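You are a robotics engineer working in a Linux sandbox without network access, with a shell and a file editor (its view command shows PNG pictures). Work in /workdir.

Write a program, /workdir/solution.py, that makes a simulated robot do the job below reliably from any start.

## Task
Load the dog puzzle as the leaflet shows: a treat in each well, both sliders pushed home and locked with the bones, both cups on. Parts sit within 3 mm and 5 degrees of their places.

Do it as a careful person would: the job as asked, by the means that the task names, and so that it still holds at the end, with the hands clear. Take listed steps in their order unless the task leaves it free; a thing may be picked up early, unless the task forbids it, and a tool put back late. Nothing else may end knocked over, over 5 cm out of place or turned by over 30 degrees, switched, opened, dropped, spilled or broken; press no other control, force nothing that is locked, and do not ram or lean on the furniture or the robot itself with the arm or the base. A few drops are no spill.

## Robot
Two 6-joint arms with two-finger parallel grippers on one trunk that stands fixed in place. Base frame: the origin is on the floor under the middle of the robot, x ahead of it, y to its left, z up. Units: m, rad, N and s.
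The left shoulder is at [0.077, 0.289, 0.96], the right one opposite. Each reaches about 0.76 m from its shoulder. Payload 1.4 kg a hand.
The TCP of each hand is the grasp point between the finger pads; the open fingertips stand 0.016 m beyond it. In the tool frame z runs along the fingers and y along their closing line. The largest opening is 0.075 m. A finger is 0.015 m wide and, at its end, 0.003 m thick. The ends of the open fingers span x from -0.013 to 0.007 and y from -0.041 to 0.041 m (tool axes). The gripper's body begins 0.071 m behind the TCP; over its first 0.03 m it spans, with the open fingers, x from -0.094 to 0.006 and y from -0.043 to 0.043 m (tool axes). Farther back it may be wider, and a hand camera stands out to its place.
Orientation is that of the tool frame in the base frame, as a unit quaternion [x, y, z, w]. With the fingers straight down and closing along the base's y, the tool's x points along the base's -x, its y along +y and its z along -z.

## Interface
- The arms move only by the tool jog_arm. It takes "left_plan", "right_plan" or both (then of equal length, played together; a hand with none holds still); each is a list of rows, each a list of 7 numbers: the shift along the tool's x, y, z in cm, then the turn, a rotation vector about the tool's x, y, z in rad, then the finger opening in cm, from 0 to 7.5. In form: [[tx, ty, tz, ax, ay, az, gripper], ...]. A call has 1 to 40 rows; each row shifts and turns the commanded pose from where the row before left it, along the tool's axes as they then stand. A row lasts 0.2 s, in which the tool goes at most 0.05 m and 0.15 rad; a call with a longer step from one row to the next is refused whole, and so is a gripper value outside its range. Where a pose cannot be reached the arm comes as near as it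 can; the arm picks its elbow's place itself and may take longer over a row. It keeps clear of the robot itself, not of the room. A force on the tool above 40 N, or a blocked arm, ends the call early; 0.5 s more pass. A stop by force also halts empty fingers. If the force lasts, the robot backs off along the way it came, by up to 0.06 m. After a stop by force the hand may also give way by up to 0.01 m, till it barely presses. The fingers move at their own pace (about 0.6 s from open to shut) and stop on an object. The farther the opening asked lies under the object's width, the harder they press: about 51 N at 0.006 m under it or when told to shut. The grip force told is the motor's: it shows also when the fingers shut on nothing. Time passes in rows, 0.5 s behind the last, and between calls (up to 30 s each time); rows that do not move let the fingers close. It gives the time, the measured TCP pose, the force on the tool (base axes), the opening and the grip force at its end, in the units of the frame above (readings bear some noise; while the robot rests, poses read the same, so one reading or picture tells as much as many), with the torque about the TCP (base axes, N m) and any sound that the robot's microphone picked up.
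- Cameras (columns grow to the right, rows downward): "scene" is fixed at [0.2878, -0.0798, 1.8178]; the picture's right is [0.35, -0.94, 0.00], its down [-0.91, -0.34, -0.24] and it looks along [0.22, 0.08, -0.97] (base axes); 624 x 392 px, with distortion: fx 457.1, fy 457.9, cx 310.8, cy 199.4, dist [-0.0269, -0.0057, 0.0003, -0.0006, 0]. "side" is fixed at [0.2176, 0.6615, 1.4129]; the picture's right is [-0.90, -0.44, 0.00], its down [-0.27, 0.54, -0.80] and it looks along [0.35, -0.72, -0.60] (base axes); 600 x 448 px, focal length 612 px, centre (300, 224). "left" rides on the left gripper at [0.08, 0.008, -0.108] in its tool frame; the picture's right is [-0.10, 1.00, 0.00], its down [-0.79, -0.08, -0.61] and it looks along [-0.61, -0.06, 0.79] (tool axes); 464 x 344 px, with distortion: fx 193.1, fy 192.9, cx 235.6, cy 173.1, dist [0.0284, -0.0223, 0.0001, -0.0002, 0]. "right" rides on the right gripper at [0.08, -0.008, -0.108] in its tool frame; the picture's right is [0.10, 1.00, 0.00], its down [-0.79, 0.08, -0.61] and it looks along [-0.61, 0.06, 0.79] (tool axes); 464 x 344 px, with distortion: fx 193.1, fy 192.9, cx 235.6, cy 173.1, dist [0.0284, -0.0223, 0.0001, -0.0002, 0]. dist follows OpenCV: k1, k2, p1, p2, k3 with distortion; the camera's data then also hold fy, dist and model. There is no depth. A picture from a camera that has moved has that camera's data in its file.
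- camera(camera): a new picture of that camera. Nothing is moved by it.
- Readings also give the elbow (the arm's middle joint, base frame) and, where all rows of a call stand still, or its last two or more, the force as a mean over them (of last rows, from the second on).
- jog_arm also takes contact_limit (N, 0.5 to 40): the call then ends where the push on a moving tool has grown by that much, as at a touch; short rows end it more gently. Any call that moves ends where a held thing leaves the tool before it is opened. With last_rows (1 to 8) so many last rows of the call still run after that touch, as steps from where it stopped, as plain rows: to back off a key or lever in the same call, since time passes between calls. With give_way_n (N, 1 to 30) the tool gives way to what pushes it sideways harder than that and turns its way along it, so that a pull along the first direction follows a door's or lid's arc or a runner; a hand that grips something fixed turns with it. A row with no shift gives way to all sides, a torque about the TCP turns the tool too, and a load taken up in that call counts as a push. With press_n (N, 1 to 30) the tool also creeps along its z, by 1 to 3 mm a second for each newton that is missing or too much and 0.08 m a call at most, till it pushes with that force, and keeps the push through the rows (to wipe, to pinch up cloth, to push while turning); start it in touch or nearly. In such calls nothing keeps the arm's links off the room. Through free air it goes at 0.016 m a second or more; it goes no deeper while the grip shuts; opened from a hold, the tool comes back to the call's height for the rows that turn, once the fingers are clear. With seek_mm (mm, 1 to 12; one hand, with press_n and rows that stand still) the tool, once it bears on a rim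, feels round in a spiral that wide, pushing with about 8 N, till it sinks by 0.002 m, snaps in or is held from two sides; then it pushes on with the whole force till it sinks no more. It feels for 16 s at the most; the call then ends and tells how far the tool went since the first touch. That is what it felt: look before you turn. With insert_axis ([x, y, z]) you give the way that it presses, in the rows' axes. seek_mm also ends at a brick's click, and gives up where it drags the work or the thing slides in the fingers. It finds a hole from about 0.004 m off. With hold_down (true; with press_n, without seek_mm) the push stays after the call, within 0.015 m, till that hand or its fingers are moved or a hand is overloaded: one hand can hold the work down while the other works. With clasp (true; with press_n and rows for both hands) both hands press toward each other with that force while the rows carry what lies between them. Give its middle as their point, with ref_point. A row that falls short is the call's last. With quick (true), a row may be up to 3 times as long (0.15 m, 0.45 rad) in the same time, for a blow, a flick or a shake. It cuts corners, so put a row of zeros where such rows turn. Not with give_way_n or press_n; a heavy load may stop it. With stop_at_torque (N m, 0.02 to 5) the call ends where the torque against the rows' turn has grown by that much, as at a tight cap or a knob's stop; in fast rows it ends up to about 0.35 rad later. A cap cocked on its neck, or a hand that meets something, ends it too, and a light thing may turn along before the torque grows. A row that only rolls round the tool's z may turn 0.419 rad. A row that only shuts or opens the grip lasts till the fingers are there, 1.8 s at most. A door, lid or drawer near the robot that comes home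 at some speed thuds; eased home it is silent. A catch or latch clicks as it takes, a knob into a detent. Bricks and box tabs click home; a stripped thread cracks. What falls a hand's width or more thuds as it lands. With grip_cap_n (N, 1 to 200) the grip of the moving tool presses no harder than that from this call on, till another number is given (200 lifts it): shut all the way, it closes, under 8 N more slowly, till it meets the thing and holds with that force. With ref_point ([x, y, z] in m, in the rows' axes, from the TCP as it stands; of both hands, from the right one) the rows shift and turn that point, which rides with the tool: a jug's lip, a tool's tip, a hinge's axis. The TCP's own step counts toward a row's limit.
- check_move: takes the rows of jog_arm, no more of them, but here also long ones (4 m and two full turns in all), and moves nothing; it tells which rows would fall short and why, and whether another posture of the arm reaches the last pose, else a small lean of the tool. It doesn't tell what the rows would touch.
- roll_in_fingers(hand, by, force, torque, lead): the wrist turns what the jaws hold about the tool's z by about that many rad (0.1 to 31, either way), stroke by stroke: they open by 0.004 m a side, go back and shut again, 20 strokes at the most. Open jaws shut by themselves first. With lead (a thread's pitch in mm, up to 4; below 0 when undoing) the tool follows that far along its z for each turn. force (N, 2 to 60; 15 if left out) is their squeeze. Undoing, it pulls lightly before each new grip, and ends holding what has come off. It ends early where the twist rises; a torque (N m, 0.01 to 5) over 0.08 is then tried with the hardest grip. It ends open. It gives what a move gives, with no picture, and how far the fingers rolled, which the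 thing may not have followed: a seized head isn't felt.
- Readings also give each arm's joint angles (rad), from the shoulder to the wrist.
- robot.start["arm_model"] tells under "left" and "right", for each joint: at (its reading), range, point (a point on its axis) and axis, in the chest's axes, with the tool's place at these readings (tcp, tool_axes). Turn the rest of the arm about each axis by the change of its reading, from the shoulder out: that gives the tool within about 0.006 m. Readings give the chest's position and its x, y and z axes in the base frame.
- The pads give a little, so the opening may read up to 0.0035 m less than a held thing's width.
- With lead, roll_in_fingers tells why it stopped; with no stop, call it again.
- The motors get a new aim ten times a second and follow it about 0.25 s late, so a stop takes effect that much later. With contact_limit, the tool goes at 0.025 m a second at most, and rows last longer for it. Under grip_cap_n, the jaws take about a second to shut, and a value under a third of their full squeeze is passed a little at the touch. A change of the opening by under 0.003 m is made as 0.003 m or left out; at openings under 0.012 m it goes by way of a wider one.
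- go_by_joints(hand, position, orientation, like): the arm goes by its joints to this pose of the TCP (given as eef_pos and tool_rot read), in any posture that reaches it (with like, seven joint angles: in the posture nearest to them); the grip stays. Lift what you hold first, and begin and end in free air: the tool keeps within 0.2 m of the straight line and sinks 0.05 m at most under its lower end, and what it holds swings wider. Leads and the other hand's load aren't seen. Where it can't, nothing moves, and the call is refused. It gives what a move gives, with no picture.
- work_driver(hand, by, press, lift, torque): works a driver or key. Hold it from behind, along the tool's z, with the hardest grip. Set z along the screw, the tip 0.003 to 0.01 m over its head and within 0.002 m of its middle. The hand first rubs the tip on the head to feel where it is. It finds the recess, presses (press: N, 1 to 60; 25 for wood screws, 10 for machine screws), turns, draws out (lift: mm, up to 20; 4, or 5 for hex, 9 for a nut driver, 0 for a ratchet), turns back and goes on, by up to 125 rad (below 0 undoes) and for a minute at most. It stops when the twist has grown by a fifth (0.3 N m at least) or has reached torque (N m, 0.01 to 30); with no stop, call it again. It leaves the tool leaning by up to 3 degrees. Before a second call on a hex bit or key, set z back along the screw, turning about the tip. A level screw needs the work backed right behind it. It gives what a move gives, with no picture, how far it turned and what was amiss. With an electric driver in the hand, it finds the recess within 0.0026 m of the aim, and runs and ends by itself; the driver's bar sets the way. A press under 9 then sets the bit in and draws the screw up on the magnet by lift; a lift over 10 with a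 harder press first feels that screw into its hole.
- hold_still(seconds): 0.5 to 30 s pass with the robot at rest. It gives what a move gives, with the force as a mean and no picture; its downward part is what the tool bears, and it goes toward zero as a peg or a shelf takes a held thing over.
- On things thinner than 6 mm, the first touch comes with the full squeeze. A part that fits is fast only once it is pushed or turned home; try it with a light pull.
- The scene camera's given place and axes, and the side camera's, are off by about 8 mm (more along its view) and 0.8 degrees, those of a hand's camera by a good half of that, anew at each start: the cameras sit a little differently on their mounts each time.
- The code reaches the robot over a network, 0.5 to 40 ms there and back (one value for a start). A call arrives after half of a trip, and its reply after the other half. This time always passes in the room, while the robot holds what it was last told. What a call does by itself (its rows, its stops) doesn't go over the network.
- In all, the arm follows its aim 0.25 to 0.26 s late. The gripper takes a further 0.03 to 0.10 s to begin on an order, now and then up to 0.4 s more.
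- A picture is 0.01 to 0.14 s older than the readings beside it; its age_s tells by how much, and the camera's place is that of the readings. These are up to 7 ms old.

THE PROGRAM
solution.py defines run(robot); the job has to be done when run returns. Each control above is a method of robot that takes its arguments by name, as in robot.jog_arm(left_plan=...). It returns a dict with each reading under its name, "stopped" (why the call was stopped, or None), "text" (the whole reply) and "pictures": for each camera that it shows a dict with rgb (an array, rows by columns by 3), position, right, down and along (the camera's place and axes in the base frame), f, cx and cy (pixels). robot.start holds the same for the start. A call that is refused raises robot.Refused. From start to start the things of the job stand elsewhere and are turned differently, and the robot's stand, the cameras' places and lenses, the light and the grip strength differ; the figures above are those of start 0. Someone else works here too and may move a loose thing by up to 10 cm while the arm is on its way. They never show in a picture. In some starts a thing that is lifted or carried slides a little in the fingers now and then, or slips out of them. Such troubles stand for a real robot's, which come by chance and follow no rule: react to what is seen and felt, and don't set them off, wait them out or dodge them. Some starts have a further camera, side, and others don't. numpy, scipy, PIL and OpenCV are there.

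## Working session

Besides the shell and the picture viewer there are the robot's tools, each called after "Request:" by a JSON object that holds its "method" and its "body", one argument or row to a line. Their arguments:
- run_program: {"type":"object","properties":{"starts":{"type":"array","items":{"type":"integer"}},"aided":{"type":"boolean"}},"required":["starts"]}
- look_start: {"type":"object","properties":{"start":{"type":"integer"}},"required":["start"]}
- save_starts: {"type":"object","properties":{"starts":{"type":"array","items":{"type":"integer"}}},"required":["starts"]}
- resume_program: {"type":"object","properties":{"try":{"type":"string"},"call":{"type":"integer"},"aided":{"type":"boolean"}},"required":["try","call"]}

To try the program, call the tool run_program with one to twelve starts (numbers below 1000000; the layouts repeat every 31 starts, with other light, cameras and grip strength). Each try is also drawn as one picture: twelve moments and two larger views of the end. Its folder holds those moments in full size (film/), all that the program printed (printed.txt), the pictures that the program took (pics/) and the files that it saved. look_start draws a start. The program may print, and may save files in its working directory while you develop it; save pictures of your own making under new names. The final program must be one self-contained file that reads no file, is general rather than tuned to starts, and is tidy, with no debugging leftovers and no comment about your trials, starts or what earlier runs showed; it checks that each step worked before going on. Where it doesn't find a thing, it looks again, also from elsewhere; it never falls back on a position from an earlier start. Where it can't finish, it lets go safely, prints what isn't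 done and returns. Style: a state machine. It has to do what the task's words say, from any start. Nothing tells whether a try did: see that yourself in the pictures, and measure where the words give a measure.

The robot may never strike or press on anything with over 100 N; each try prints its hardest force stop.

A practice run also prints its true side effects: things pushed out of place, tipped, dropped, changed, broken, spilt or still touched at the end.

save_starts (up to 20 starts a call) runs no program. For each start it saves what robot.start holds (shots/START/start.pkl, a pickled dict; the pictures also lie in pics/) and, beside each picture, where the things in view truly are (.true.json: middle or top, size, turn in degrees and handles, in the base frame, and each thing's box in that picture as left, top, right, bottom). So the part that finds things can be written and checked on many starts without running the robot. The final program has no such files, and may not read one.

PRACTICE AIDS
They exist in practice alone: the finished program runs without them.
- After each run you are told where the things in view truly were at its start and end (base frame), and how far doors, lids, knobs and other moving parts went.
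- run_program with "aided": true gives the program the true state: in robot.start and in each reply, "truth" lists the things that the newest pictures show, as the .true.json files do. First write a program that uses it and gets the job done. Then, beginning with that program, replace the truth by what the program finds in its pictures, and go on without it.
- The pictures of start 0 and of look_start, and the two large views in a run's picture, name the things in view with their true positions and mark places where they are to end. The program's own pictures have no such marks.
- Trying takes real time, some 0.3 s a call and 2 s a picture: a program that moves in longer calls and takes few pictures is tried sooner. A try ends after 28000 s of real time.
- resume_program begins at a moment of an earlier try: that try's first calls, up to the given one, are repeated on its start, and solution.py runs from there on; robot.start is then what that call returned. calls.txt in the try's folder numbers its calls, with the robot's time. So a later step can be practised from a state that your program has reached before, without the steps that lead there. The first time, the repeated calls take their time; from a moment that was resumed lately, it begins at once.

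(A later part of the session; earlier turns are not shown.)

```bash
cd /workdir; cat src/80_job.py
```

```text
# ---------------------------------------------------------------- the job

LOOSE_FIT = [5 * DEG] * 3 + [20 * MM] * 3
SCENE_ERROR = [0.9 * DEG] * 3 + [9 * MM, 9 * MM, 14 * MM]
PARKED = np.array([0.55, 0.0, 1.9, 1.1, 0.0, 0.0])
EMPTY = 8 * MM                  # fingers nearer than this hold nothing
MOST_VISITS = 16                # of one state, with no slot done in between


class State(Enum):
    SURVEY = auto()
    CALIBRATE = auto()
    CHOOSE = auto()
    SEARCH = auto()
    APPROACH = auto()
    GRASP = auto()
    LIFT = auto()
    CARRY = auto()
    SET_DOWN = auto()
    INSERT = auto()
    RELEASE = auto()
    INSPECT = auto()
    PUSH = auto()
    CENTRE = auto()
    REVIEW = auto()
    RECOVER = auto()
    FINISH = auto()
    DONE = auto()


class Job:
    """The state machine. Each state has a method of its name, which gives the next state."""

    def __init__(self, robot):
        self.robot = robot
        self.belief = Belief()
        self.world = World(self.belief)
        self.arms = [Arm(robot, side, self.belief) for side in ("left", "right")]
        self.arm = None             # the arm that is out over the table
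        self.scene_camera = None
        self.calibrated = self.reviewed = self.giving_up = False
        self.board_seen = False     # in the last picture by a hand
        self.plan = None
        self.held = None            # the pose of the held part in the tool's frame
        self.taken = None           # the same, as it was when the part was taken or had last slid
        self.slot = None            # the slot that is being worked on
        self.target = None          # where the held part goes: on the board if to a slot, else in the base frame
        self.clues = []             # parts that went missing, where they were last
        self.visits = Counter()

    def run(self, state=State.SURVEY):
        while state is not State.DONE:
            self.visits[state] += 1
            if self.visits[state] > MOST_VISITS:
                state = State.FINISH
            try:
                state = getattr(self, state.name.lower())()
            except (Trouble, self.robot.Refused) as trouble:
                print(f"{state.name.lower()} ended early: {trouble}")
                state = State.RECOVER

    # ------------------------------------------------------------ moving

    def hanging(self):
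        """Points of the hand and of what it holds, in the tool's frame."""
        return OPEN_HAND if self.held is None else np.vstack([OPEN_HAND, carry(self.held, self.plan.thing.kind.corners)])

    def over(self, goal, extra=0.0):
        """The pose above a goal at which the hand and its load clear everything."""
        return raised(goal, self.world.ceiling() + extra - carry(goal, self.hanging())[:, 2].min())

    def rise(self):
        arm = self.arm
        if self.over(arm.pose())[2, 3] > arm.pose()[2, 3]:
            arm.move(self.over(arm.pose(), 3 * MM))
        if not arm.aim_known:
            arm.go_by_joints(arm.joints)

    def travel(self, goal, opening=None):
        self.rise()
        if opening is not None:
            self.arm.opening = opening
        self.arm.follow(high_road(self.arm, goal, self.hanging(), self.world.ceiling()))
        if self.arm.joints[2] < STRETCHED:
            self.arm.rest()

    def park(self):
        if self.arm is not None:
            self.travel(self.arm.pose(joints=PARKED * (-self.arm.mirror, 1, 1, 1, 1, 1)))
        self.arm = None

    def use(self, arm):
        if arm is not self.arm:
            self.park()
        self.arm = arm

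    def steer(self, aim, tolerance):
        """Bring the tool to the pose that aim(picture) gives, with a new picture after each move."""
        for _ in range(3):
            goal = aim(self.look())
            if self.arm.is_at(goal, 1.2 * tolerance):
                return
            self.arm.settle(goal, tolerance)

    def stroke(self, starts, ends, costs):
        """Draw the shut fingertips over the board, along the handiest of some strokes."""
        board = self.belief.board()
        costs = [costs + 2 * (arm is not self.arm)
                 + sum(stance_costs(self.world, arm, board @ tools, SHUT_HAND, self.slot) for tools in (starts, ends))
                 for arm in self.arms]
        if np.min(costs) > 3 * BLOCKED_COST:
            raise Trouble(f"no room for the fingers at the {self.slot.name}")
        index, *which = np.unravel_index(np.argmin(costs), np.shape(costs))
        start, end = starts[tuple(which)], ends[tuple(which)]
        self.use(self.arms[index])
        self.travel(self.over(board @ start), WIDE_OPEN)
        self.look()
        if not self.board_seen or apart(board, self.belief.board())[0] > 4 * MM:
            return
        board = self.belief.board()
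        self.arm.grip(0, 10)
        self.arm.move(board @ raised(start, 8 * MM))
        self.arm.move(board @ start, pace=0.004, free=False)
        self.arm.move(board @ end, pace=0.006, free=False)
        if self.slot.kind is SLIDER:
            self.arm.move(board @ between(end, start, 12 * MM / gap_between(start, end)), free=False)
        self.rise()

    # ------------------------------------------------------------ looking

    def look(self):
        """A picture by the working hand. Where it shows the board, it puts the belief right."""
        arm, belief = self.arm, self.belief
        picture = arm.look()
        others = self.world.blockers(picture)
        if self.held is not None:
            others += bodies(self.plan.thing.kind, inv(arm.lens()) @ self.held)

        def predict(state):
            return inv(arm.pose(state) @ arm.lens(state)) @ belief.board(state)

        seen = predict(belief.mean)
        fit = Fit(seen)
        if picture.shows(carry(seen, BOARD_EDGES[:, :3]), others).sum() > 150:
            fit = fit_board(picture, seen, (6, 4, 3, 2, 2), LOOSE_FIT, others)
            if fit.share < 0.7:
                wide = (18, 14, 10, 7, 5, 3, 2, 2)
                fit = max(fit, fit_board(picture, seen, wide, LOOSE_FIT, others),
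                          search_board(picture, belief.board()[:2, 3], (0.3, 0.3), wide, LOOSE_FIT, others),
                          key=lambda fit: fit.agree)
        self.board_seen = fit.agree > 90 and fit.share > 0.55
        if self.board_seen:
            noise = inv(fit.information + np.eye(6)) + np.diag(np.square([0.04 * DEG] * 3 + [0.1 * MM] * 3))
            if not belief.update(predict, fit, noise, 40):
                belief.put_board(picture.camera @ fit.seen)
                belief.loosen(arm.index[WANDER], 0.004)
                belief.update(predict, fit, noise)
        picture.camera, picture.board = arm.pose() @ arm.lens(), belief.board()
        return picture

    def look_at(self, place, distance, slant, earlier=()):
        """A picture of a place from above, or None where no hand gets there."""
        holding = self.held is not None
        found = viewpoint(self.world, [self.arm] if holding else self.arms, self.arm, place, distance, slant, earlier)
        if found is None:
            return None
        self.use(found[0])
        self.travel(found[1], None if holding else WIDE_OPEN)
        return self.look()

    def check_hold(self, picture):
        """See that the part is still in the fingers, and fit it anew, for it may have slid."""
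        if self.arm.read("opening") < EMPTY:
            raise Trouble("the fingers are empty")
        lens, kind = self.arm.lens(), self.plan.thing.kind
        anchor, spins = inv(lens) @ shift(PAD), bool(kind.period)

        def fit_from(slip, *sigma):
            guess = anchor @ from_twist(slip) @ shift(-PAD) @ self.taken
            return fit_part(picture, kind, guess, (5, 3, 2, 2), np.repeat([DEG, MM], 3) * sigma, anchor)

        fit = fit_from(np.zeros(6), 0.3, 0.7, 0.3 + 3 * spins, 0.7, 0.5, 0.5)
        if fit.merit < SURE:
            steps = [step for step in np.diag([0, 0.2, 0.2 * spins, 4 * MM, 0, 4 * MM]) if step.any()]
            slid = best_fit(fit_from(slip, 1, 4, 0.5 + 6 * spins, 2, 0.7, 1.5)
                            for slip in [np.zeros(6)] + [sign * step for sign in (1, -1, 2, -2) for step in steps])
            if slid.merit > fit.merit + 0.15 + 0.5 * apart(fit.seen, slid.seen)[1]:
                fit, self.taken = slid, lens @ slid.seen
        if fit.merit > LIKELY:
            self.held = lens @ fit.seen

    # ------------------------------------------------------------ what is next

    def open_slots(self):
        """The slots that the leaflet's present step still lacks."""
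        todo = [slot for slot in self.world.slots if not slot.done]
        return [slot for slot in todo if slot.kind is todo[0].kind]

    def berths(self, kind, aside=False):
        """Where a part may go next. Going by way of the table costs more each time."""
        world = self.world
        goals = [] if aside else righting_berths(world, kind) if kind in FALLEN else slot_berths(world, self.open_slots())
        return goals + spot_berths(world, self.arms, kind, goals, RELAY_COST * (1 + self.visits[State.SET_DOWN]))

    # ------------------------------------------------------------ the states

    def survey(self):
        """With the hands out of the way, find the board, the tray and the parts in the scene camera's picture."""
        for arm in self.arms:
            if not self.calibrated or arm is self.arm:
                self.arm = arm
                self.park()
        world, picture = self.world, Picture(self.robot.camera(camera="scene")["pictures"]["scene"])
        if self.scene_camera is not None:
            picture.camera = self.scene_camera
        level = [0.2 * DEG, 0.2 * DEG, 5 * DEG, 20 * MM, 20 * MM, 0.2 * MM if self.scene_camera is not None else 10 * MM]
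        fit = search_board(picture, REGION_MIDDLE, REGION_HALF, (6, 4, 3, 2), level)
        if fit.agree < 150:
            return State.SURVEY
        board = picture.camera @ fit.seen
        distance, angle = apart(board, self.belief.board())
        if not self.calibrated:
            self.belief.put_board(board)
            return State.CALIBRATE
        if self.scene_camera is None:
            board = self.belief.board()
            fit = fit_board(picture, fit.seen, (3, 2, 2), SCENE_ERROR, anchor=np.eye(4), prior=inv(picture.told) @ board)
            picture.camera = self.scene_camera = board @ inv(fit.seen)
        elif distance > 4 * MM or angle > 2 * DEG:
            self.belief.put_board(board)
        world.map_table(picture)
        world.take_stock(picture)
        return State.CHOOSE

    def calibrate(self):
        """Each hand looks at the board from several sides, which shows how its readings are off."""
        stances = [(0, 15, 0, 0.15), (70, 5, 8, 0.11), (0, 30, -10, 0.10), (-70, 5, -8, 0.11), (0, 0, 10, 0.09)]
        for arm in reversed(self.arms):
            self.use(arm)
            for roll, tilt, sway, height in stances:
                middle = self.belief.board()[:3, 3]
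                out = (middle - arm.base[:3, 3]) * (1, 1, 0)
                matrix = (about(2, np.arctan2(out[1], out[0])) @ about(1, -tilt * DEG) @ about(0, sway * DEG)
                          @ about(2, roll * DEG) @ DOWNWARD)
                views = [pose(matrix, middle + height * UP - 0.03 * matrix[:, 0] - back * unit(out))
                         for back in np.arange(0, 0.5, 0.02)]
                view = next((view for view in views if arm.reaches(view, 0.2) and view[0, 3] < 0.55), None)
                if view is None:
                    continue
                self.travel(view, WIDE_OPEN)
                fingers = fit_fingers(self.look(), inv(arm.lens()), arm.read("opening"))
                if fingers.share > 0.6:
                    self.belief.update(lambda state: inv(arm.lens(state)), fingers,
                                       np.diag(np.square([1, 1, 1, 1.5 * MM, 0.5 * MM, 1.5 * MM])), 40)
        self.calibrated = True
        return State.SURVEY

    def choose(self):
        """Take the next step of the leaflet, with the handiest part, arm and grasp."""
        world, slots = self.world, self.open_slots()
        if not slots:
            return State.FINISH if self.reviewed else State.REVIEW
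        if self.giving_up:
            return State.FINISH
        things = [thing for thing in world.loose if thing.kind.part is slots[0].kind
                  and (thing.score >= 0.8 or all(gap_between(snag, thing.pose) > 0.025 for snag in world.snags))]
        for slot, thing in product(slots, things):
            part = inv(self.belief.board()) @ thing.pose
            if slot.part is None and thing.kind is slot.kind and gap_between(part, slot.entry) < 0.01 and slot.seats(part):
                slot.part = part
                world.loose.remove(thing)
        self.slot = next((slot for slot in slots if slot.part is not None), None)
        if self.slot is not None:
            return State.INSPECT
        if not things:
            return State.SEARCH if self.arm is None else State.SURVEY
        things = [thing for thing in things if thing.kind in FALLEN][:1] or things
        berths = self.berths(things[0].kind)
        self.plan = best_plan(world, self.arms, things, berths)
        if self.plan.cost > BLOCKED_COST:
            self.plan = make_way(world, self.arms, self.plan, berths)
        return State.APPROACH if self.plan.cost < 4 * BLOCKED_COST else State.SEARCH

    def search(self):
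        """Look for a missing part with the hands' cameras, from where it was last outwards."""
        world, part = self.world, self.open_slots()[0].kind
        clues = [thing.pose[:2, 3] for thing in self.clues[::-1] if thing.kind.part is part] or [REGION_MIDDLE]
        grid = list(product(np.arange(0.28, 0.75, 0.13), np.arange(-0.39, 0.45, 0.13)))

        def seen():
            return sum(thing.kind.part is part and thing.merit > 0 for thing in world.loose)

        known = seen()
        for place in sorted(clues + grid, key=lambda place: norm(np.subtract(clues, place), axis=1).min()):
            place = np.r_[place, TABLE_Z]
            picture = None if map_value(world.clutter, place) > 0.06 else self.look_at(place, 0.14, 0)
            if picture is None:
                continue
            for on_board in (False, True):
                world.scan(picture, place[:2], 0.09, on_board)
            for patch in sorted(product((-0.06, 0, 0.06), repeat=2), key=norm):
                if seen() <= known:
                    world.scan_fallen(picture, part, place[:2] + patch)
            if seen() > known:
                self.clues.clear()
                return State.CHOOSE
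        return State.SURVEY if self.visits[State.SEARCH] < 2 else State.FINISH

    def approach(self):
        """Go over the part and see that it is where and how it was, and what stands round it."""
        world, plan = self.world, self.plan
        self.use(plan.arm)
        expected = Thing(plan.thing.kind, plan.thing.pose)
        hover = self.over(expected.pose @ plan.grasp, 10 * MM)
        self.travel(hover, WIDE_OPEN)
        picture = self.look()
        same = [thing for thing in world.scan(picture, expected.pose[:2, 3], 0.08)
                if thing.kind is expected.kind and gap_between(thing.pose, expected.pose) < 0.03]
        if not same:
            self.clues.append(expected)
            world.snags.append(hover)
            world.loose = [thing for thing in world.loose if thing is not plan.thing]
        if expected.kind in FALLEN or all(thing.merit < 0.4 for thing in same):
            world.scan_fallen(picture, expected.kind.part, expected.pose[:2, 3])
        if not same or any(thing not in world.loose for thing in same):
            return State.SURVEY
        self.plan = best_plan(world, self.arms, same, self.berths(expected.kind, plan.aside), 5)
        self.plan.aside = plan.aside
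        distance, angle = apart(hover, self.over(self.plan.thing.pose @ self.plan.grasp, 10 * MM))
        if self.plan.cost > 4 * BLOCKED_COST:
            return State.CHOOSE
        return State.GRASP if self.plan.arm is self.arm and distance < 0.025 and angle < 25 * DEG else State.APPROACH

    def grasp(self):
        arm, plan, thing = self.arm, self.plan, self.plan.thing
        goal = thing.pose @ plan.grasp

        def aim(picture):
            if not self.world.track(picture, thing) or gap_between(goal, thing.pose @ plan.grasp) > 12 * MM:
                raise Trouble(f"the {thing.kind.name} is not between the fingers")
            return thing.pose @ plan.grasp

        self.world.snags.append(goal)
        arm.grip(plan.width + LOOSE_GRIP)
        arm.lower(self.over(goal), goal)
        self.steer(aim, 1.5 * MM)
        arm.grip(0, HOLDS[thing.kind].force)
        if not EMPTY < arm.read("opening") < plan.width + 4 * MM:
            arm.grip(plan.width + LOOSE_GRIP)
            raise Trouble(f"the fingers did not close on the {thing.kind.name}")
        self.world.snags.pop()
        self.world.loose.remove(thing)
        self.held = inv(arm.pose()) @ thing.pose
        self.held = self.taken = shift(0, -carry(self.held, carry(plan.grasp, PAD))[1], 0) @ self.held
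        return State.LIFT

    def lift(self):
        self.rise()
        self.check_hold(self.look())
        return State.CARRY

    def carry(self):
        """Bring the part over its slot, or over a free spot if it has to be taken anew."""
        world, arm, kind = self.world, self.arm, self.plan.thing.kind
        points, options = hand_points(self.plan.width + HOLDS[kind].release), []
        for berth in self.berths(kind, self.plan.aside):
            frames = berth.frames()
            costs = berth.costs + berth_costs(world, arm, berth, frames @ inv(self.held), points)
            options.append((costs.min(), berth.slot, frames[costs.argmin()]))
        cost, self.slot, frame = min(options, key=lambda option: option[0])
        if not np.isfinite(cost):
            self.slot, frame = None, world.standing(kind, self.plan.thing.pose)
        board, held = self.belief.board(), self.held
        self.travel(self.over(frame @ inv(held)))
        picture = self.look()
        self.check_hold(picture)
        if apart(held, self.held)[1] > 6 * DEG:
            return State.CARRY
        if self.slot is None:
            self.target = frame
            picture.blockers += bodies(kind, inv(arm.lens()) @ self.held)
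            crowded = any(gap_between(frame, thing.pose) < kind.radius + thing.kind.radius
                          for thing in world.scan(picture, frame[:2, 3], 0.06))
            return State.CARRY if crowded or apart(board, self.belief.board())[0] > 10 * MM else State.SET_DOWN
        self.target = inv(board) @ frame
        if not self.board_seen:
            self.look_at(board[:3, 3], 0.14, 0)
            return State.CARRY
        return State.CARRY if apart(frame, self.belief.board() @ self.target)[0] > 6 * MM else State.INSERT

    def set_down(self):
        goal = self.target @ inv(self.held)
        self.arm.lower(raised(goal, 8 * MM))
        self.arm.move(raised(goal, -3 * MM), pace=0.004, free=False)
        return State.RELEASE

    def insert(self):
        """Lower the part into its slot, and see that it went in."""
        arm, slot, tries = self.arm, self.slot, self.visits[State.INSERT] - 1

        def tool(part):
            return self.belief.board() @ part @ inv(self.held)

        def aim(picture):
            self.check_hold(picture)
            if not self.board_seen or norm(arm.miss(tool(steps[0]))) > 15 * MM:
                raise Trouble(f"the slot is not under the {slot.kind.name}")
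            return tool(steps[0])

        steps = [self.target]
        if slot.kind is not TREAT:
            closing = unit((self.target @ inv(self.held))[:3, 1] * (1, 1, 0))
            directions = [closing, -closing, np.cross(UP, closing), np.cross(closing, UP)]
            if slot.kind is SLIDER:
                directions = [unit(np.array([-0.45 * np.sign(slot.home[0, 3]), side, 0])) for side in (1, -1)]
            lean = 0 if slot.kind is BONE and not tries else LEAN
            ways = [way_in(slot, self.target, direction, lean) for direction in directions]
            costs = stance_costs(self.world, arm, tool(np.array(ways)[:, 2]), hand_points(arm.read("opening")))
            order = np.argsort(costs + 3 * (np.arange(len(ways)) > 1))
            steps = ways[order[tries % max(1, (costs < costs.min() + 10).sum())]]
        arm.lower(tool(steps[0]))
        self.steer(aim, (1.0 if slot.kind is TREAT else 1.3) * MM)
        if slot.kind is TREAT:
            return State.RELEASE
        for step in steps[1:]:
            arm.move(tool(step), pace=0.003, free=False)
        self.check_hold(self.look())
        if slot.misfit(inv(self.belief.board()) @ arm.pose() @ self.held, self.target[2, 3]) < 1.5:
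            return State.RELEASE
        self.plan.aside = tries % 3 == 2
        return State.LIFT

    def release(self):
        arm, thing = self.arm, self.plan.thing
        arm.grip(max(arm.read("opening"), self.plan.width) + HOLDS[thing.kind].release)
        thing.pose, self.held = arm.pose() @ self.held, None
        if self.slot is None:
            if thing.kind in FALLEN and tilt_of(thing.pose) > 30 * DEG:
                thing.kind, thing.pose = thing.kind.becomes, thing.pose @ thing.kind.own @ inv(thing.kind.becomes.own)
            thing.pose = self.world.standing(thing.kind, thing.pose)
            self.world.loose.append(thing)
        else:
            self.slot.part = self.slot.entry
        self.rise()
        return State.CHOOSE

    def inspect(self):
        """See how the part lies in its slot; where in doubt, from other sides too."""
        slot, sightings, eyes = self.slot, [], []
        while len(eyes) < 3:
            place = carry(self.belief.board() @ slot.part, 0.6 * slot.kind.height * UP)
            picture = self.look_at(place, 0.07, 0 if slot.kind is TREAT else 30 * DEG, eyes)
            if picture is None:
                break
            eyes.append(picture.camera[:3, 3])
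            merit, part = self.world.find_in_slot(picture, slot)
            if self.board_seen and merit > LIKELY:
                sightings.append((merit + 0.3 * slot.seats(part), part))
                if slot.seats(part) or len(sightings) > 1:
                    break
        if not sightings:
            self.clues.append(Thing(slot.kind, self.belief.board() @ slot.part))
            slot.part = None
            return State.SEARCH
        slot.part = max(sightings, key=lambda sighting: sighting[0])[1]
        if not slot.seats(slot.part):
            self.world.loose.append(Thing(slot.kind, self.belief.board() @ slot.part))
            slot.part = None
        elif slot.at_home(slot.part) or self.visits[State.CENTRE] > 4:
            slot.done = True
            self.visits.clear()
        else:
            return State.PUSH if slot.kind is SLIDER else State.CENTRE
        return State.CHOOSE

    def push(self):
        """Slide the slider home with the fingertips behind its knob, a little harder at each try."""
        slot, tools = self.slot, HOLDS[SLIDER].grasps
        way = unit((slot.home - slot.entry)[:3, 3])
        points = SHUT_HAND @ np.swapaxes(tools[..., :3, :3], -1, -2) + tools[..., None, :3, 3]
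        ahead = np.where(points[..., 2] < SLIDER.height + 2 * MM, points @ way, 0).max(-1)
        touching = pose(about(2, 0 * ahead), -(ahead[..., None] + KNOB_RADIUS) * way) @ tools
        start = flat(slot.part[0, 3], *slot.home[1:3, 3]) @ shift(-8 * MM * way)
        end = slot.home @ shift(min(1 + 4 * self.visits[State.PUSH], 16) * MM * way)
        self.stroke(start @ touching, end @ touching, (ahead / (8 * MM)) ** 2)
        slot.part = slot.home
        return State.INSPECT

    def centre(self):
        """Draw a treat to the middle of its well with the fingertips on its top."""
        slot = self.slot
        tools = raised(HOLDS[TREAT].grasps, TREAT.height - 6 * MM)
        start, end = shift(slot.part[:3, 3]), slot.home @ shift(1.2 * MM * unit((slot.home - slot.part)[:3, 3]))
        self.stroke(start @ tools, end @ tools, 0)
        return State.INSPECT

    def review(self):
        """Have the parts that a passing hand could have moved inspected once more."""
        self.reviewed = True
        for slot in self.world.slots:
            slot.done = slot.kind in (TREAT, SLIDER)
        return State.CHOOSE

    def recover(self):
        if self.arm is None:
            return State.SURVEY
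        if self.held is not None and self.arm.read("opening") > EMPTY:
            return State.LIFT
        if self.held is None:
            self.rise()
            return State.SURVEY
        self.clues.append(Thing(self.plan.thing.kind, self.arm.pose() @ self.held))
        self.held = None
        return State.SEARCH if self.plan.thing.kind.part is self.open_slots()[0].kind else State.RECOVER

    def finish(self):
        """Put down what is still held, take the hand away and tell how things stand."""
        first, self.giving_up = not self.giving_up, True
        if self.held is not None and first:
            self.plan.aside = True
            self.visits.clear()
            return State.LIFT
        with suppress(Trouble, self.robot.Refused):
            if self.held is not None:
                self.target = self.world.standing(self.plan.thing.kind, self.arm.pose() @ self.held)
                self.slot = None
                self.set_down()
                self.release()
            self.park()
        missing = [slot.name for slot in self.world.slots if not slot.done]
        print("Not done: " + ", ".join(missing) if missing else "The puzzle is loaded.")
        return State.DONE


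def run(robot):
    Job(robot).run()
```

```bash
cd /workdir; cat src/60_world.py src/40_finders.py
```

```text
# ---------------------------------------------------------------- what lies where

REGION_MIDDLE, REGION_HALF = np.array([0.54, 0.04]), np.array([0.36, 0.58])
MAP_CELL = 5 * MM
HOME_X = END_X - 25.5
NEARBY = [shift(6 * MM * x, 6 * MM * y, 0) for x, y in ((0, 0), (1, 0), (-1, 0), (0, 1), (0, -1))]


@dataclass(eq=False)
class Thing:
    kind: Kind
    pose: np.ndarray
    score: float = 1.0          # of its match from above
    merit: float = 0.0          # of its last fit in a hand's picture


@dataclass(eq=False)
class Slot:
    """A part's place. Poses are in the board's frame, and heights are those of the part's foot."""
    name: str
    kind: Kind
    entry: np.ndarray           # where the part is set down
    home: np.ndarray            # where it is to end
    rim: float                  # where it would first bear if it missed
    part: np.ndarray = None     # where it was last seen, once it is in
    done: bool = False

    def misfit(self, part, floor):
        """How far a part is from lying level on the floor of this slot's recess; up to 1 is as good as none."""
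        x, y, _ = (part - self.home)[:3, 3]
        if self.kind is TREAT:
            return np.hypot(x, y) / (8 * MM)
        yaw = wrap(yaw_of(part), self.kind.period) if self.kind.period else 0
        return max(np.hypot(0 if self.kind is SLIDER else x, y) / (2.6 * MM), (part[2, 3] - floor) / (3 * MM),
                   tilt_of(part) / (4.2 * DEG), abs(yaw) / (3.2 * DEG))

    def seats(self, part):
        """Little shows of a slider in its channel, but there it can only lie level, and under the lips it is caught."""
        x, y, z = np.abs(part - self.entry)[:3, 3]
        if self.kind is SLIDER and x > 20 * MM and max(y, z) < 5 * MM:
            return True
        return self.misfit(part, self.home[2, 3]) < (1.7 if self.kind is SLIDER else 1)

    def at_home(self, part):
        if self.kind is SLIDER:
            return self.seats(part) and abs(part[0, 3]) > abs(self.home[0, 3]) - 1.5 * MM
        return self.seats(part) and gap_between(part, self.home) < (2.0 if self.kind is TREAT else 3.0) * MM


def board_slots():
    """All places, in the leaflet's order."""
    rows = [("treat in channel well", TREAT, WELL_X, WELL_X, CHANNEL_Y, WELL_FLOOR, CHANNEL_FLOOR),
            ("treat in cup well", TREAT, SEAT_X, SEAT_X, SEAT_Y, CUP_WELL_FLOOR, SEAT_FLOOR),
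            ("slider", SLIDER, (ENTRY_X + LIP_X) / 2, HOME_X, CHANNEL_Y, CHANNEL_FLOOR, 0),
            ("bone", BONE, HOLE_X, HOLE_X, CHANNEL_Y, HOLE_FLOOR, CHANNEL_FLOOR),
            ("cup", CUP, SEAT_X, SEAT_X, SEAT_Y, SEAT_FLOOR, 0)]
    return [Slot(f"{end} {name}", kind, *(flat(sign * x * MM, y * MM, z * MM) for x in (entry_x, home_x)), rim * MM)
            for name, kind, entry_x, home_x, y, z, rim in rows for sign, end in ((-1, "left"), (1, "right"))]


def gap_between(a, b):
    return norm((a - b)[:2, 3])


def overlap(a, b):
    return gap_between(a.pose, b.pose) < 0.9 * (a.kind.foot + b.kind.foot)


def map_value(image, points):
    cells = np.round((points[..., :2] - REGION_MIDDLE + REGION_HALF) / MAP_CELL).astype(int)
    cells = np.clip(cells, 0, np.array(image.shape[::-1]) - 1)
    return image[cells[..., 1], cells[..., 0]]


class World:
    def __init__(self, belief):
        self.belief = belief
        self.slots = board_slots()
        self.loose = []
        self.snags = []                             # poses of the tool at which no part could be taken
        self.tray = None
        self.clutter = np.zeros((2, 2), np.float32)  # a map of the heights to keep above
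        self.bare = np.zeros((2, 2), np.float32)     # a map of how far the free table top extends

    def things(self, skip=None):
        board = self.belief.board()
        placed = [Thing(slot.kind, board @ slot.part) for slot in self.slots if slot.part is not None and slot is not skip]
        return placed + [thing for thing in self.loose if thing is not skip]

    def blockers(self, picture, skip=None):
        return [planes for thing in self.things(skip)
                if thing.kind is not TREAT and not (isinstance(skip, Thing) and overlap(skip, thing))
                for planes in bodies(thing.kind, inv(picture.camera) @ thing.pose)]

    def from_board(self, points):
        return box_distance(carry(inv(self.belief.board()), points), BOARD_HALF, 17 * MM)

    def from_tray(self, points):
        if self.tray is None:
            return np.ones(np.shape(points)[:-1])
        return box_distance(carry(inv(self.tray), points), TRAY_HALF, 15 * MM)

    def standing(self, kind, frame):
        """The pose in which a part would stand level there."""
        board, place = self.belief.board(), frame[:3, 3]
        on_board = board[2, 3] + board_height(carry(inv(board), place), kind.foot - 3 * MM)
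        return flat(*place[:2], max(on_board, TABLE_Z + TRAY_FLOOR * (self.from_tray(place) < 0)), yaw_of(frame))

    def ceiling(self):
        """A height above the board and all parts."""
        tops = [carry(thing.pose, thing.kind.corners)[:, 2].max() for thing in self.things()]
        return max(tops + [TABLE_Z + TRAY_FLOOR + CUP.height]) + 14 * MM

    def clearance(self, points, skip=None):
        """The distance of each point from the board, the tray's rim, the parts and the room under them."""
        beside = np.abs(self.from_tray(points) + 3 * MM) - 3 * MM
        gap = np.minimum(board_distance(carry(inv(self.belief.board()), points)),
                         prism_distance(beside, points[..., 2] - TABLE_Z - TRAY_RIM))
        for thing in self.things(skip):
            x, y, _ = thing.pose[:3, 3]
            near = np.hypot(points[:, 0] - x, points[:, 1] - y) < thing.kind.radius + 0.012 + 0.05 * tilt_of(thing.pose)
            for planes in thing.kind.planes:
                planes = planes @ inv(thing.pose)
                planes = planes[planes[:, 2] > -0.3]
                gap[near] = np.minimum(gap[near], (points[near] @ planes[:, :3].T + planes[:, 3]).max(-1))
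        return gap

    def map_table(self, picture):
        """Find the tray, and take all else that is large and not the table's wood for a heap to keep off."""
        rgb, valid, places = picture.from_above(REGION_MIDDLE, REGION_HALF, TABLE_Z + 5 * MM, MAP_CELL)
        wood = like_wood(rgb) > 0.5
        metal = np.maximum(like_metal(rgb), 0.5 * ~wood) * (self.from_board(places) > 0)
        score, tray = match_rectangle(metal, valid, places, TRAY_HALF, MAP_CELL)
        if score > 0.5:
            self.tray = tray

        def depth(mask, *steps):
            mask = mask.astype(np.uint8)
            for operation, size in steps:
                mask = cv2.morphologyEx(mask, operation, cv2.getStructuringElement(cv2.MORPH_ELLIPSE, (size, size)))
            return MAP_CELL * cv2.distanceTransform(mask, cv2.DIST_L2, 5)

        known = (self.from_board(places) < 0.025) | (self.from_tray(places) < 0.01)
        self.clutter = np.minimum(2 * depth(valid & ~wood & ~known, (cv2.MORPH_CLOSE, 3), (cv2.MORPH_OPEN, 14)), 0.27)
        self.bare = depth(valid & (wood | known), (cv2.MORPH_CLOSE, 3))

    def matches(self, picture, kinds, middle, half, cell, on_board, least):
        floor = TABLE_Z + (BOARD_HEIGHT - 2 * MM if on_board else TRAY_FLOOR / 2)
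        return [Thing(kind, self.standing(kind, place), score) for kind in kinds
                for score, place in peaks(*match_face(picture, kind, middle, half, floor, cell), floor, least, 1.6 * kind.radius)
                if (self.from_board(place[:3, 3]) < 5 * MM) == on_board and map_value(self.clutter, place[:3, 3]) < 0.03]

    def candidates(self, picture, middle, half, cell, on_board=False):
        """What looks like an upright part, without those that overlap a likelier one."""
        found, kept = self.matches(picture, KINDS, middle, half, cell, on_board, 0.5), []
        for thing in sorted(found, key=lambda thing: 0.35 * (thing.kind is TREAT) - thing.score):
            if all(gap_between(thing.pose, other.pose) > 0.8 * (thing.kind.radius + other.kind.radius) for other in kept):
                kept.append(thing)
        return kept

    def take_stock(self, picture):
        """List the loose parts anew from the scene camera's picture, but forget none that it fails to show."""
        kept = [old for old in self.loose if old.kind in FALLEN or self.from_board(old.pose[:3, 3]) < 0]
        found = [new for new in self.candidates(picture, REGION_MIDDLE, REGION_HALF, 1.6 * MM)
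                 if not any(overlap(new, old) for old in kept)]
        unseen = [Thing(old.kind, old.pose, 0.5) for old in self.loose if not any(overlap(new, old) for new in kept + found)]
        self.loose = kept + found + unseen

    def fit_standing(self, picture, kind, guesses, skip, lean=0.1 * DEG, rise=0.1 * MM):
        """The best fit of a part from some guesses, first close by and then farther off."""
        others = self.blockers(picture, skip)
        sigma = [lean, lean, 10 * DEG if kind.period else 1e-4, 8 * MM, 8 * MM, rise]
        starts = ([(guess, (5, 3, 2, 2)) for guess in guesses]
                  + [(near @ guess, (12, 9, 6, 4, 3, 2)) for near in NEARBY for guess in guesses])
        return best_fit(fit_part(picture, kind, inv(picture.camera) @ guess, reaches, sigma, others=others)
                        for guess, reaches in starts)

    def track(self, picture, thing, least=LIKELY):
        """Fit a loose part anew in a hand's picture. Tells whether it is there."""
        face = carry(inv(picture.camera) @ thing.pose, thing.kind.face[:, :3])
        if picture.shows(face, self.blockers(picture, thing)).mean() < 0.3:
            return False
        fit = self.fit_standing(picture, thing.kind, [self.standing(thing.kind, thing.pose)], thing)
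        if fit.merit < SURE:
            leaning = self.fit_standing(picture, thing.kind, [thing.pose], thing, 6 * DEG, 3 * MM)
            fit = leaning if leaning.merit > fit.merit + 0.15 else fit
        if fit.merit < least:
            return False
        thing.pose, thing.score = picture.camera @ fit.seen, max(thing.score, 0.8)
        thing.merit = fit.merit * (1 - 0.5 * ramp(tilt_of(thing.pose), 0, 20 * DEG))
        return True

    def scan(self, picture, middle, half, on_board=False):
        """Put right what is known of the loose parts round a place. Gives those that the picture shows."""
        found = [thing for thing in self.loose
                 if norm(thing.pose[:2, 3] - middle) < half + 0.05 and self.track(picture, thing)]
        placed = [thing for thing in self.things() if thing not in self.loose]
        for new in self.candidates(picture, middle, (half, half), 1.25 * MM, on_board):
            if not any(overlap(new, old) for old in found + placed) and self.track(picture, new, 0.42):
                self.loose = [old for old in self.loose if old in found or not overlap(new, old)] + [new]
                found.append(new)
        return found

    def scan_fallen(self, picture, part, middle):
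        """Look for a toppled part close round a place. It displaces a known part only if it fits better."""
        kinds = [kind for kind in FALLEN if kind.part is part]
        beside = self.from_board(np.r_[middle, TABLE_Z])
        found = [thing for on_board, possible in ((False, beside > -0.04), (True, beside < 0.04)) if possible
                 for thing in self.matches(picture, kinds, middle, (0.06, 0.06), 1.6 * MM, on_board, 0.4)
                 if np.abs(thing.pose[:2, 3] - middle).max() < 0.035]
        found = [thing for thing in sorted(found, key=lambda thing: -thing.score)[:6] if self.track(picture, thing, 0.42)]
        new = max(found, key=lambda thing: thing.merit, default=None)
        if new and all(old in self.loose and old.merit < new.merit - 0.1
                       for old in self.things() if old.kind.part is part and overlap(new, old)):
            self.loose = [old for old in self.loose if not overlap(new, old)] + [new]

    def find_in_slot(self, picture, slot):
        """The merit and the pose of the part in a slot. A treat is too small for its height to be seen."""
        board = self.belief.board()
        to_board = inv(board) @ picture.camera
        guesses = [board @ flat(*slot.part[:2, 3], slot.home[2, 3]), board @ slot.home]
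        guesses += [board @ between(slot.entry, slot.home, k / 4) for k in range(4) if slot.kind is SLIDER]
        fit = self.fit_standing(picture, slot.kind, guesses, slot)
        if slot.kind is not TREAT:
            leaning = self.fit_standing(picture, slot.kind, [picture.camera @ fit.seen] + guesses, slot, 4 * DEG, 2 * MM)
            if leaning.merit > fit.merit + (0.35 if slot.seats(to_board @ leaning.seen) else 0.1):
                fit = leaning
        return fit.merit, to_board @ fit.seen


# ---------------------------------------------------------------- finding the board, the fingers and the parts

def bodies(kind, seen):
    """The planes of a part's pieces in the camera's frame."""
    return [planes @ inv(seen) for planes in kind.planes]


def fit_board(picture, seen, reaches, sigma, others=(), anchor=None, prior=None):
    def outline(seen):
        points, away, sort = BOARD_EDGES[:, :3], BOARD_EDGES[:, 3:6], BOARD_EDGES[:, 6]
        eye = inv(seen)[:3, 3]
        keep = picture.shows(carry(seen, points), others) & ~board_hides(eye, points)
        points, away, sort = points[keep], away[keep], sort[keep, None]
        skyline = (sort == OUTER) & (((eye - points) * away).sum(1, keepdims=True) < 0)

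        def judge(inner, outer, step):
            before, after = like_board(inner), like_board(outer)
            teal = step[..., 0] - step[..., 1:].mean(-1)
            fitness = np.where(sort == PAINT, after * (inner[..., 0] > 1.3 * outer[..., 0]),
                               before * np.where(skyline, 1 - after, after))
            return np.where(skyline, teal, -step.mean(-1)), fitness

        return points, outward(picture, seen, points, np.cross(away, UP), away), judge

    return fit_edges(picture, seen, outline, reaches, sigma, anchor, prior)


def fit_fingers(picture, seen, opening):
    points, tangents, away = finger_outline(opening)

    def judge(inner, outer, step):
        a, b, light = chroma(inner)
        dark_grey = ramp(-np.hypot(a, b), -0.32, -0.17) * ramp(-light, -120, -80)
        return norm(step, axis=-1), dark_grey * ramp(norm(outer - inner, axis=-1), 8, 25)

    def outline(seen):
        return points, outward(picture, seen, points, tangents, away), judge

    return fit_edges(picture, seen, outline, (14, 10, 7, 5, 3, 2), [0.4 * DEG] * 3 + [5 * MM] * 3)


def on_outline(picture, seen, pieces, points):
    """Which of a body's points lie on its outer outline."""
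    pixels = picture.project(carry(seen, points))
    within = np.zeros(len(points), bool)
    for piece in pieces:
        within |= inside_hull(ConvexHull(picture.project(carry(seen, piece))).equations, pixels, -1.2)
    return ~within


def fit_part(picture, kind, seen, reaches, sigma, anchor=None, prior=None, others=()):
    def outline(seen):
        eye = inv(seen)[:3, 3]
        points, away = kind.rims[:, :3], kind.rims[:, 3:]
        keep = picture.shows(carry(seen, points), others) & (eye[2] > points[:, 2])
        for planes in kind.planes:
            keep &= ~hides(planes, eye, points + 0.6 * MM * (away + UP))
        keep &= ~on_outline(picture, seen, kind.pieces, points)
        points, away = points[keep], away[keep]
        outer_points, outer_normals = silhouette(picture, seen, kind.pieces, others)
        normals = np.vstack([outward(picture, seen, points, np.cross(away, UP), away), outer_normals])
        within = np.arange(len(normals))[:, None] < len(points)

        def judge(inner, outer, step):
            beyond = kind.like(outer)
            return norm(step, axis=-1), kind.like(inner) * np.where(within, 0.4 + 0.6 * beyond, 1 - 0.6 * beyond)

        return np.vstack([points, outer_points]), normals, judge

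    return fit_edges(picture, seen, outline, reaches, sigma, anchor, prior)


def match_face(picture, kind, middle, half, floor, cell):
    """Rate every place round `middle` for a part. Gives the scores, the best yaws and the places."""
    rgb, valid, places = picture.from_above(middle, half, floor + kind.face[0, 2], cell)
    level = np.log(np.maximum(rgb, 0) + 25)
    gx, gy = (cv2.Sobel(level, cv2.CV_32F, *order) / 8 for order in ((1, 0), (0, 1)))
    energy = (gx * gx + gy * gy).sum(-1) + (18 * cell) ** 2 + 0.012 ** 2
    directions = [(gx * gx - gy * gy).sum(-1) / energy * valid, 2 * (gx * gy).sum(-1) / energy * valid]
    colour = (kind.like(rgb) * valid).astype(np.float32)
    if colour.sum() * cell ** 2 < 0.5 * kind.foot ** 2:
        return 0 * colour, 0 * colour, places
    ray = places.mean((0, 1)) - picture.camera[:3, 3]
    radius = int(kind.radius / cell + 6 * MM / cell) + 1
    grid = np.stack(np.meshgrid(*[np.arange(-radius, radius + 1)] * 2), -1)
    scores = []
    yaws = np.arange(0, kind.period, 10 * DEG) if kind.period else np.zeros(1)
    for yaw in yaws:
        points, away = kind.face_seen(yaw, ray)
        offsets = grid[:, :, None] - points / cell
        near = np.prod(np.maximum(1 - np.abs(offsets), 0), -1) / len(points)
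        angle = 2 * np.arctan2(away[:, 1], away[:, 0])
        edge = sum(cv2.filter2D(image, -1, (near @ wave(angle)).astype(np.float32))
                   for image, wave in zip(directions, (np.cos, np.sin)))
        nearest = norm(offsets, axis=-1).argmin(-1)
        beyond = ((grid * cell - points[nearest]) * away[nearest]).sum(-1)
        inner, outer = (cv2.filter2D(colour, -1, (zone / max(zone.sum(), 1)).astype(np.float32))
                        for zone in (beyond < -1.5 * MM, (beyond > 2 * MM) & (beyond < 6 * MM)))
        scores.append(ramp(inner, 0.2, 0.6) * ((1 - kind.colour_weight) * edge + kind.colour_weight * (inner - outer)))
    return np.max(scores, 0), yaws[np.argmax(scores, 0)], places


def peaks(scores, yaws, places, floor, least, spacing):
    """The best matches as (score, pose), no two nearer than `spacing`."""
    scores, found = scores.copy(), []
    while scores.max() > least and len(found) < 8:
        best = np.unravel_index(scores.argmax(), scores.shape)
        found.append((float(scores[best]), flat(*places[best][:2], floor, yaws[best])))
        scores[norm(places - places[best], axis=-1) < spacing] = 0
    return found


def match_rectangle(mask, valid, places, half, cell):
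    """The pose of the rectangle that a mask fills best, and how well."""
    image = ((2 * mask - 1) * valid).astype(np.float32)
    radius = int(norm(half) / cell) + 6
    grid = np.stack(np.meshgrid(*[np.arange(-radius, radius + 1) * cell] * 2), -1)

    def rate(yaw):
        beyond = box_distance(grid @ rot([0, 0, yaw])[:2, :2], half, 15 * MM)
        inner, outer = (beyond < 0) & (beyond > -0.04), (beyond > 0) & (beyond < 0.012)
        scores = cv2.filter2D(image, -1, (0.7 * inner / inner.sum() - 0.3 * outer / outer.sum()).astype(np.float32))
        best = np.unravel_index(scores.argmax(), scores.shape)
        return float(scores[best]), yaw, tuple(places[best])

    _, yaw, _ = max(map(rate, np.arange(0, np.pi, 6 * DEG)))
    score, yaw, place = max(map(rate, yaw + np.arange(-4, 5) * DEG))
    return score, flat(*place, yaw)


def search_board(picture, middle, half, reaches, sigma, others=()):
    """Find the board anywhere in a region, whichever way round it lies."""
    rgb, valid, places = picture.from_above(middle, half, TABLE_Z + BOARD_HEIGHT, 4 * MM)
    _, rough = match_rectangle(like_board(rgb), valid, places, BOARD_HALF, 4 * MM)
    guesses = [inv(picture.camera) @ rough @ flat(0, 0, 0, turn) for turn in (0, np.pi)]
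    return max((fit_board(picture, seen, reaches, sigma, others, seen) for seen in guesses),
               key=lambda fit: fit.agree)
```

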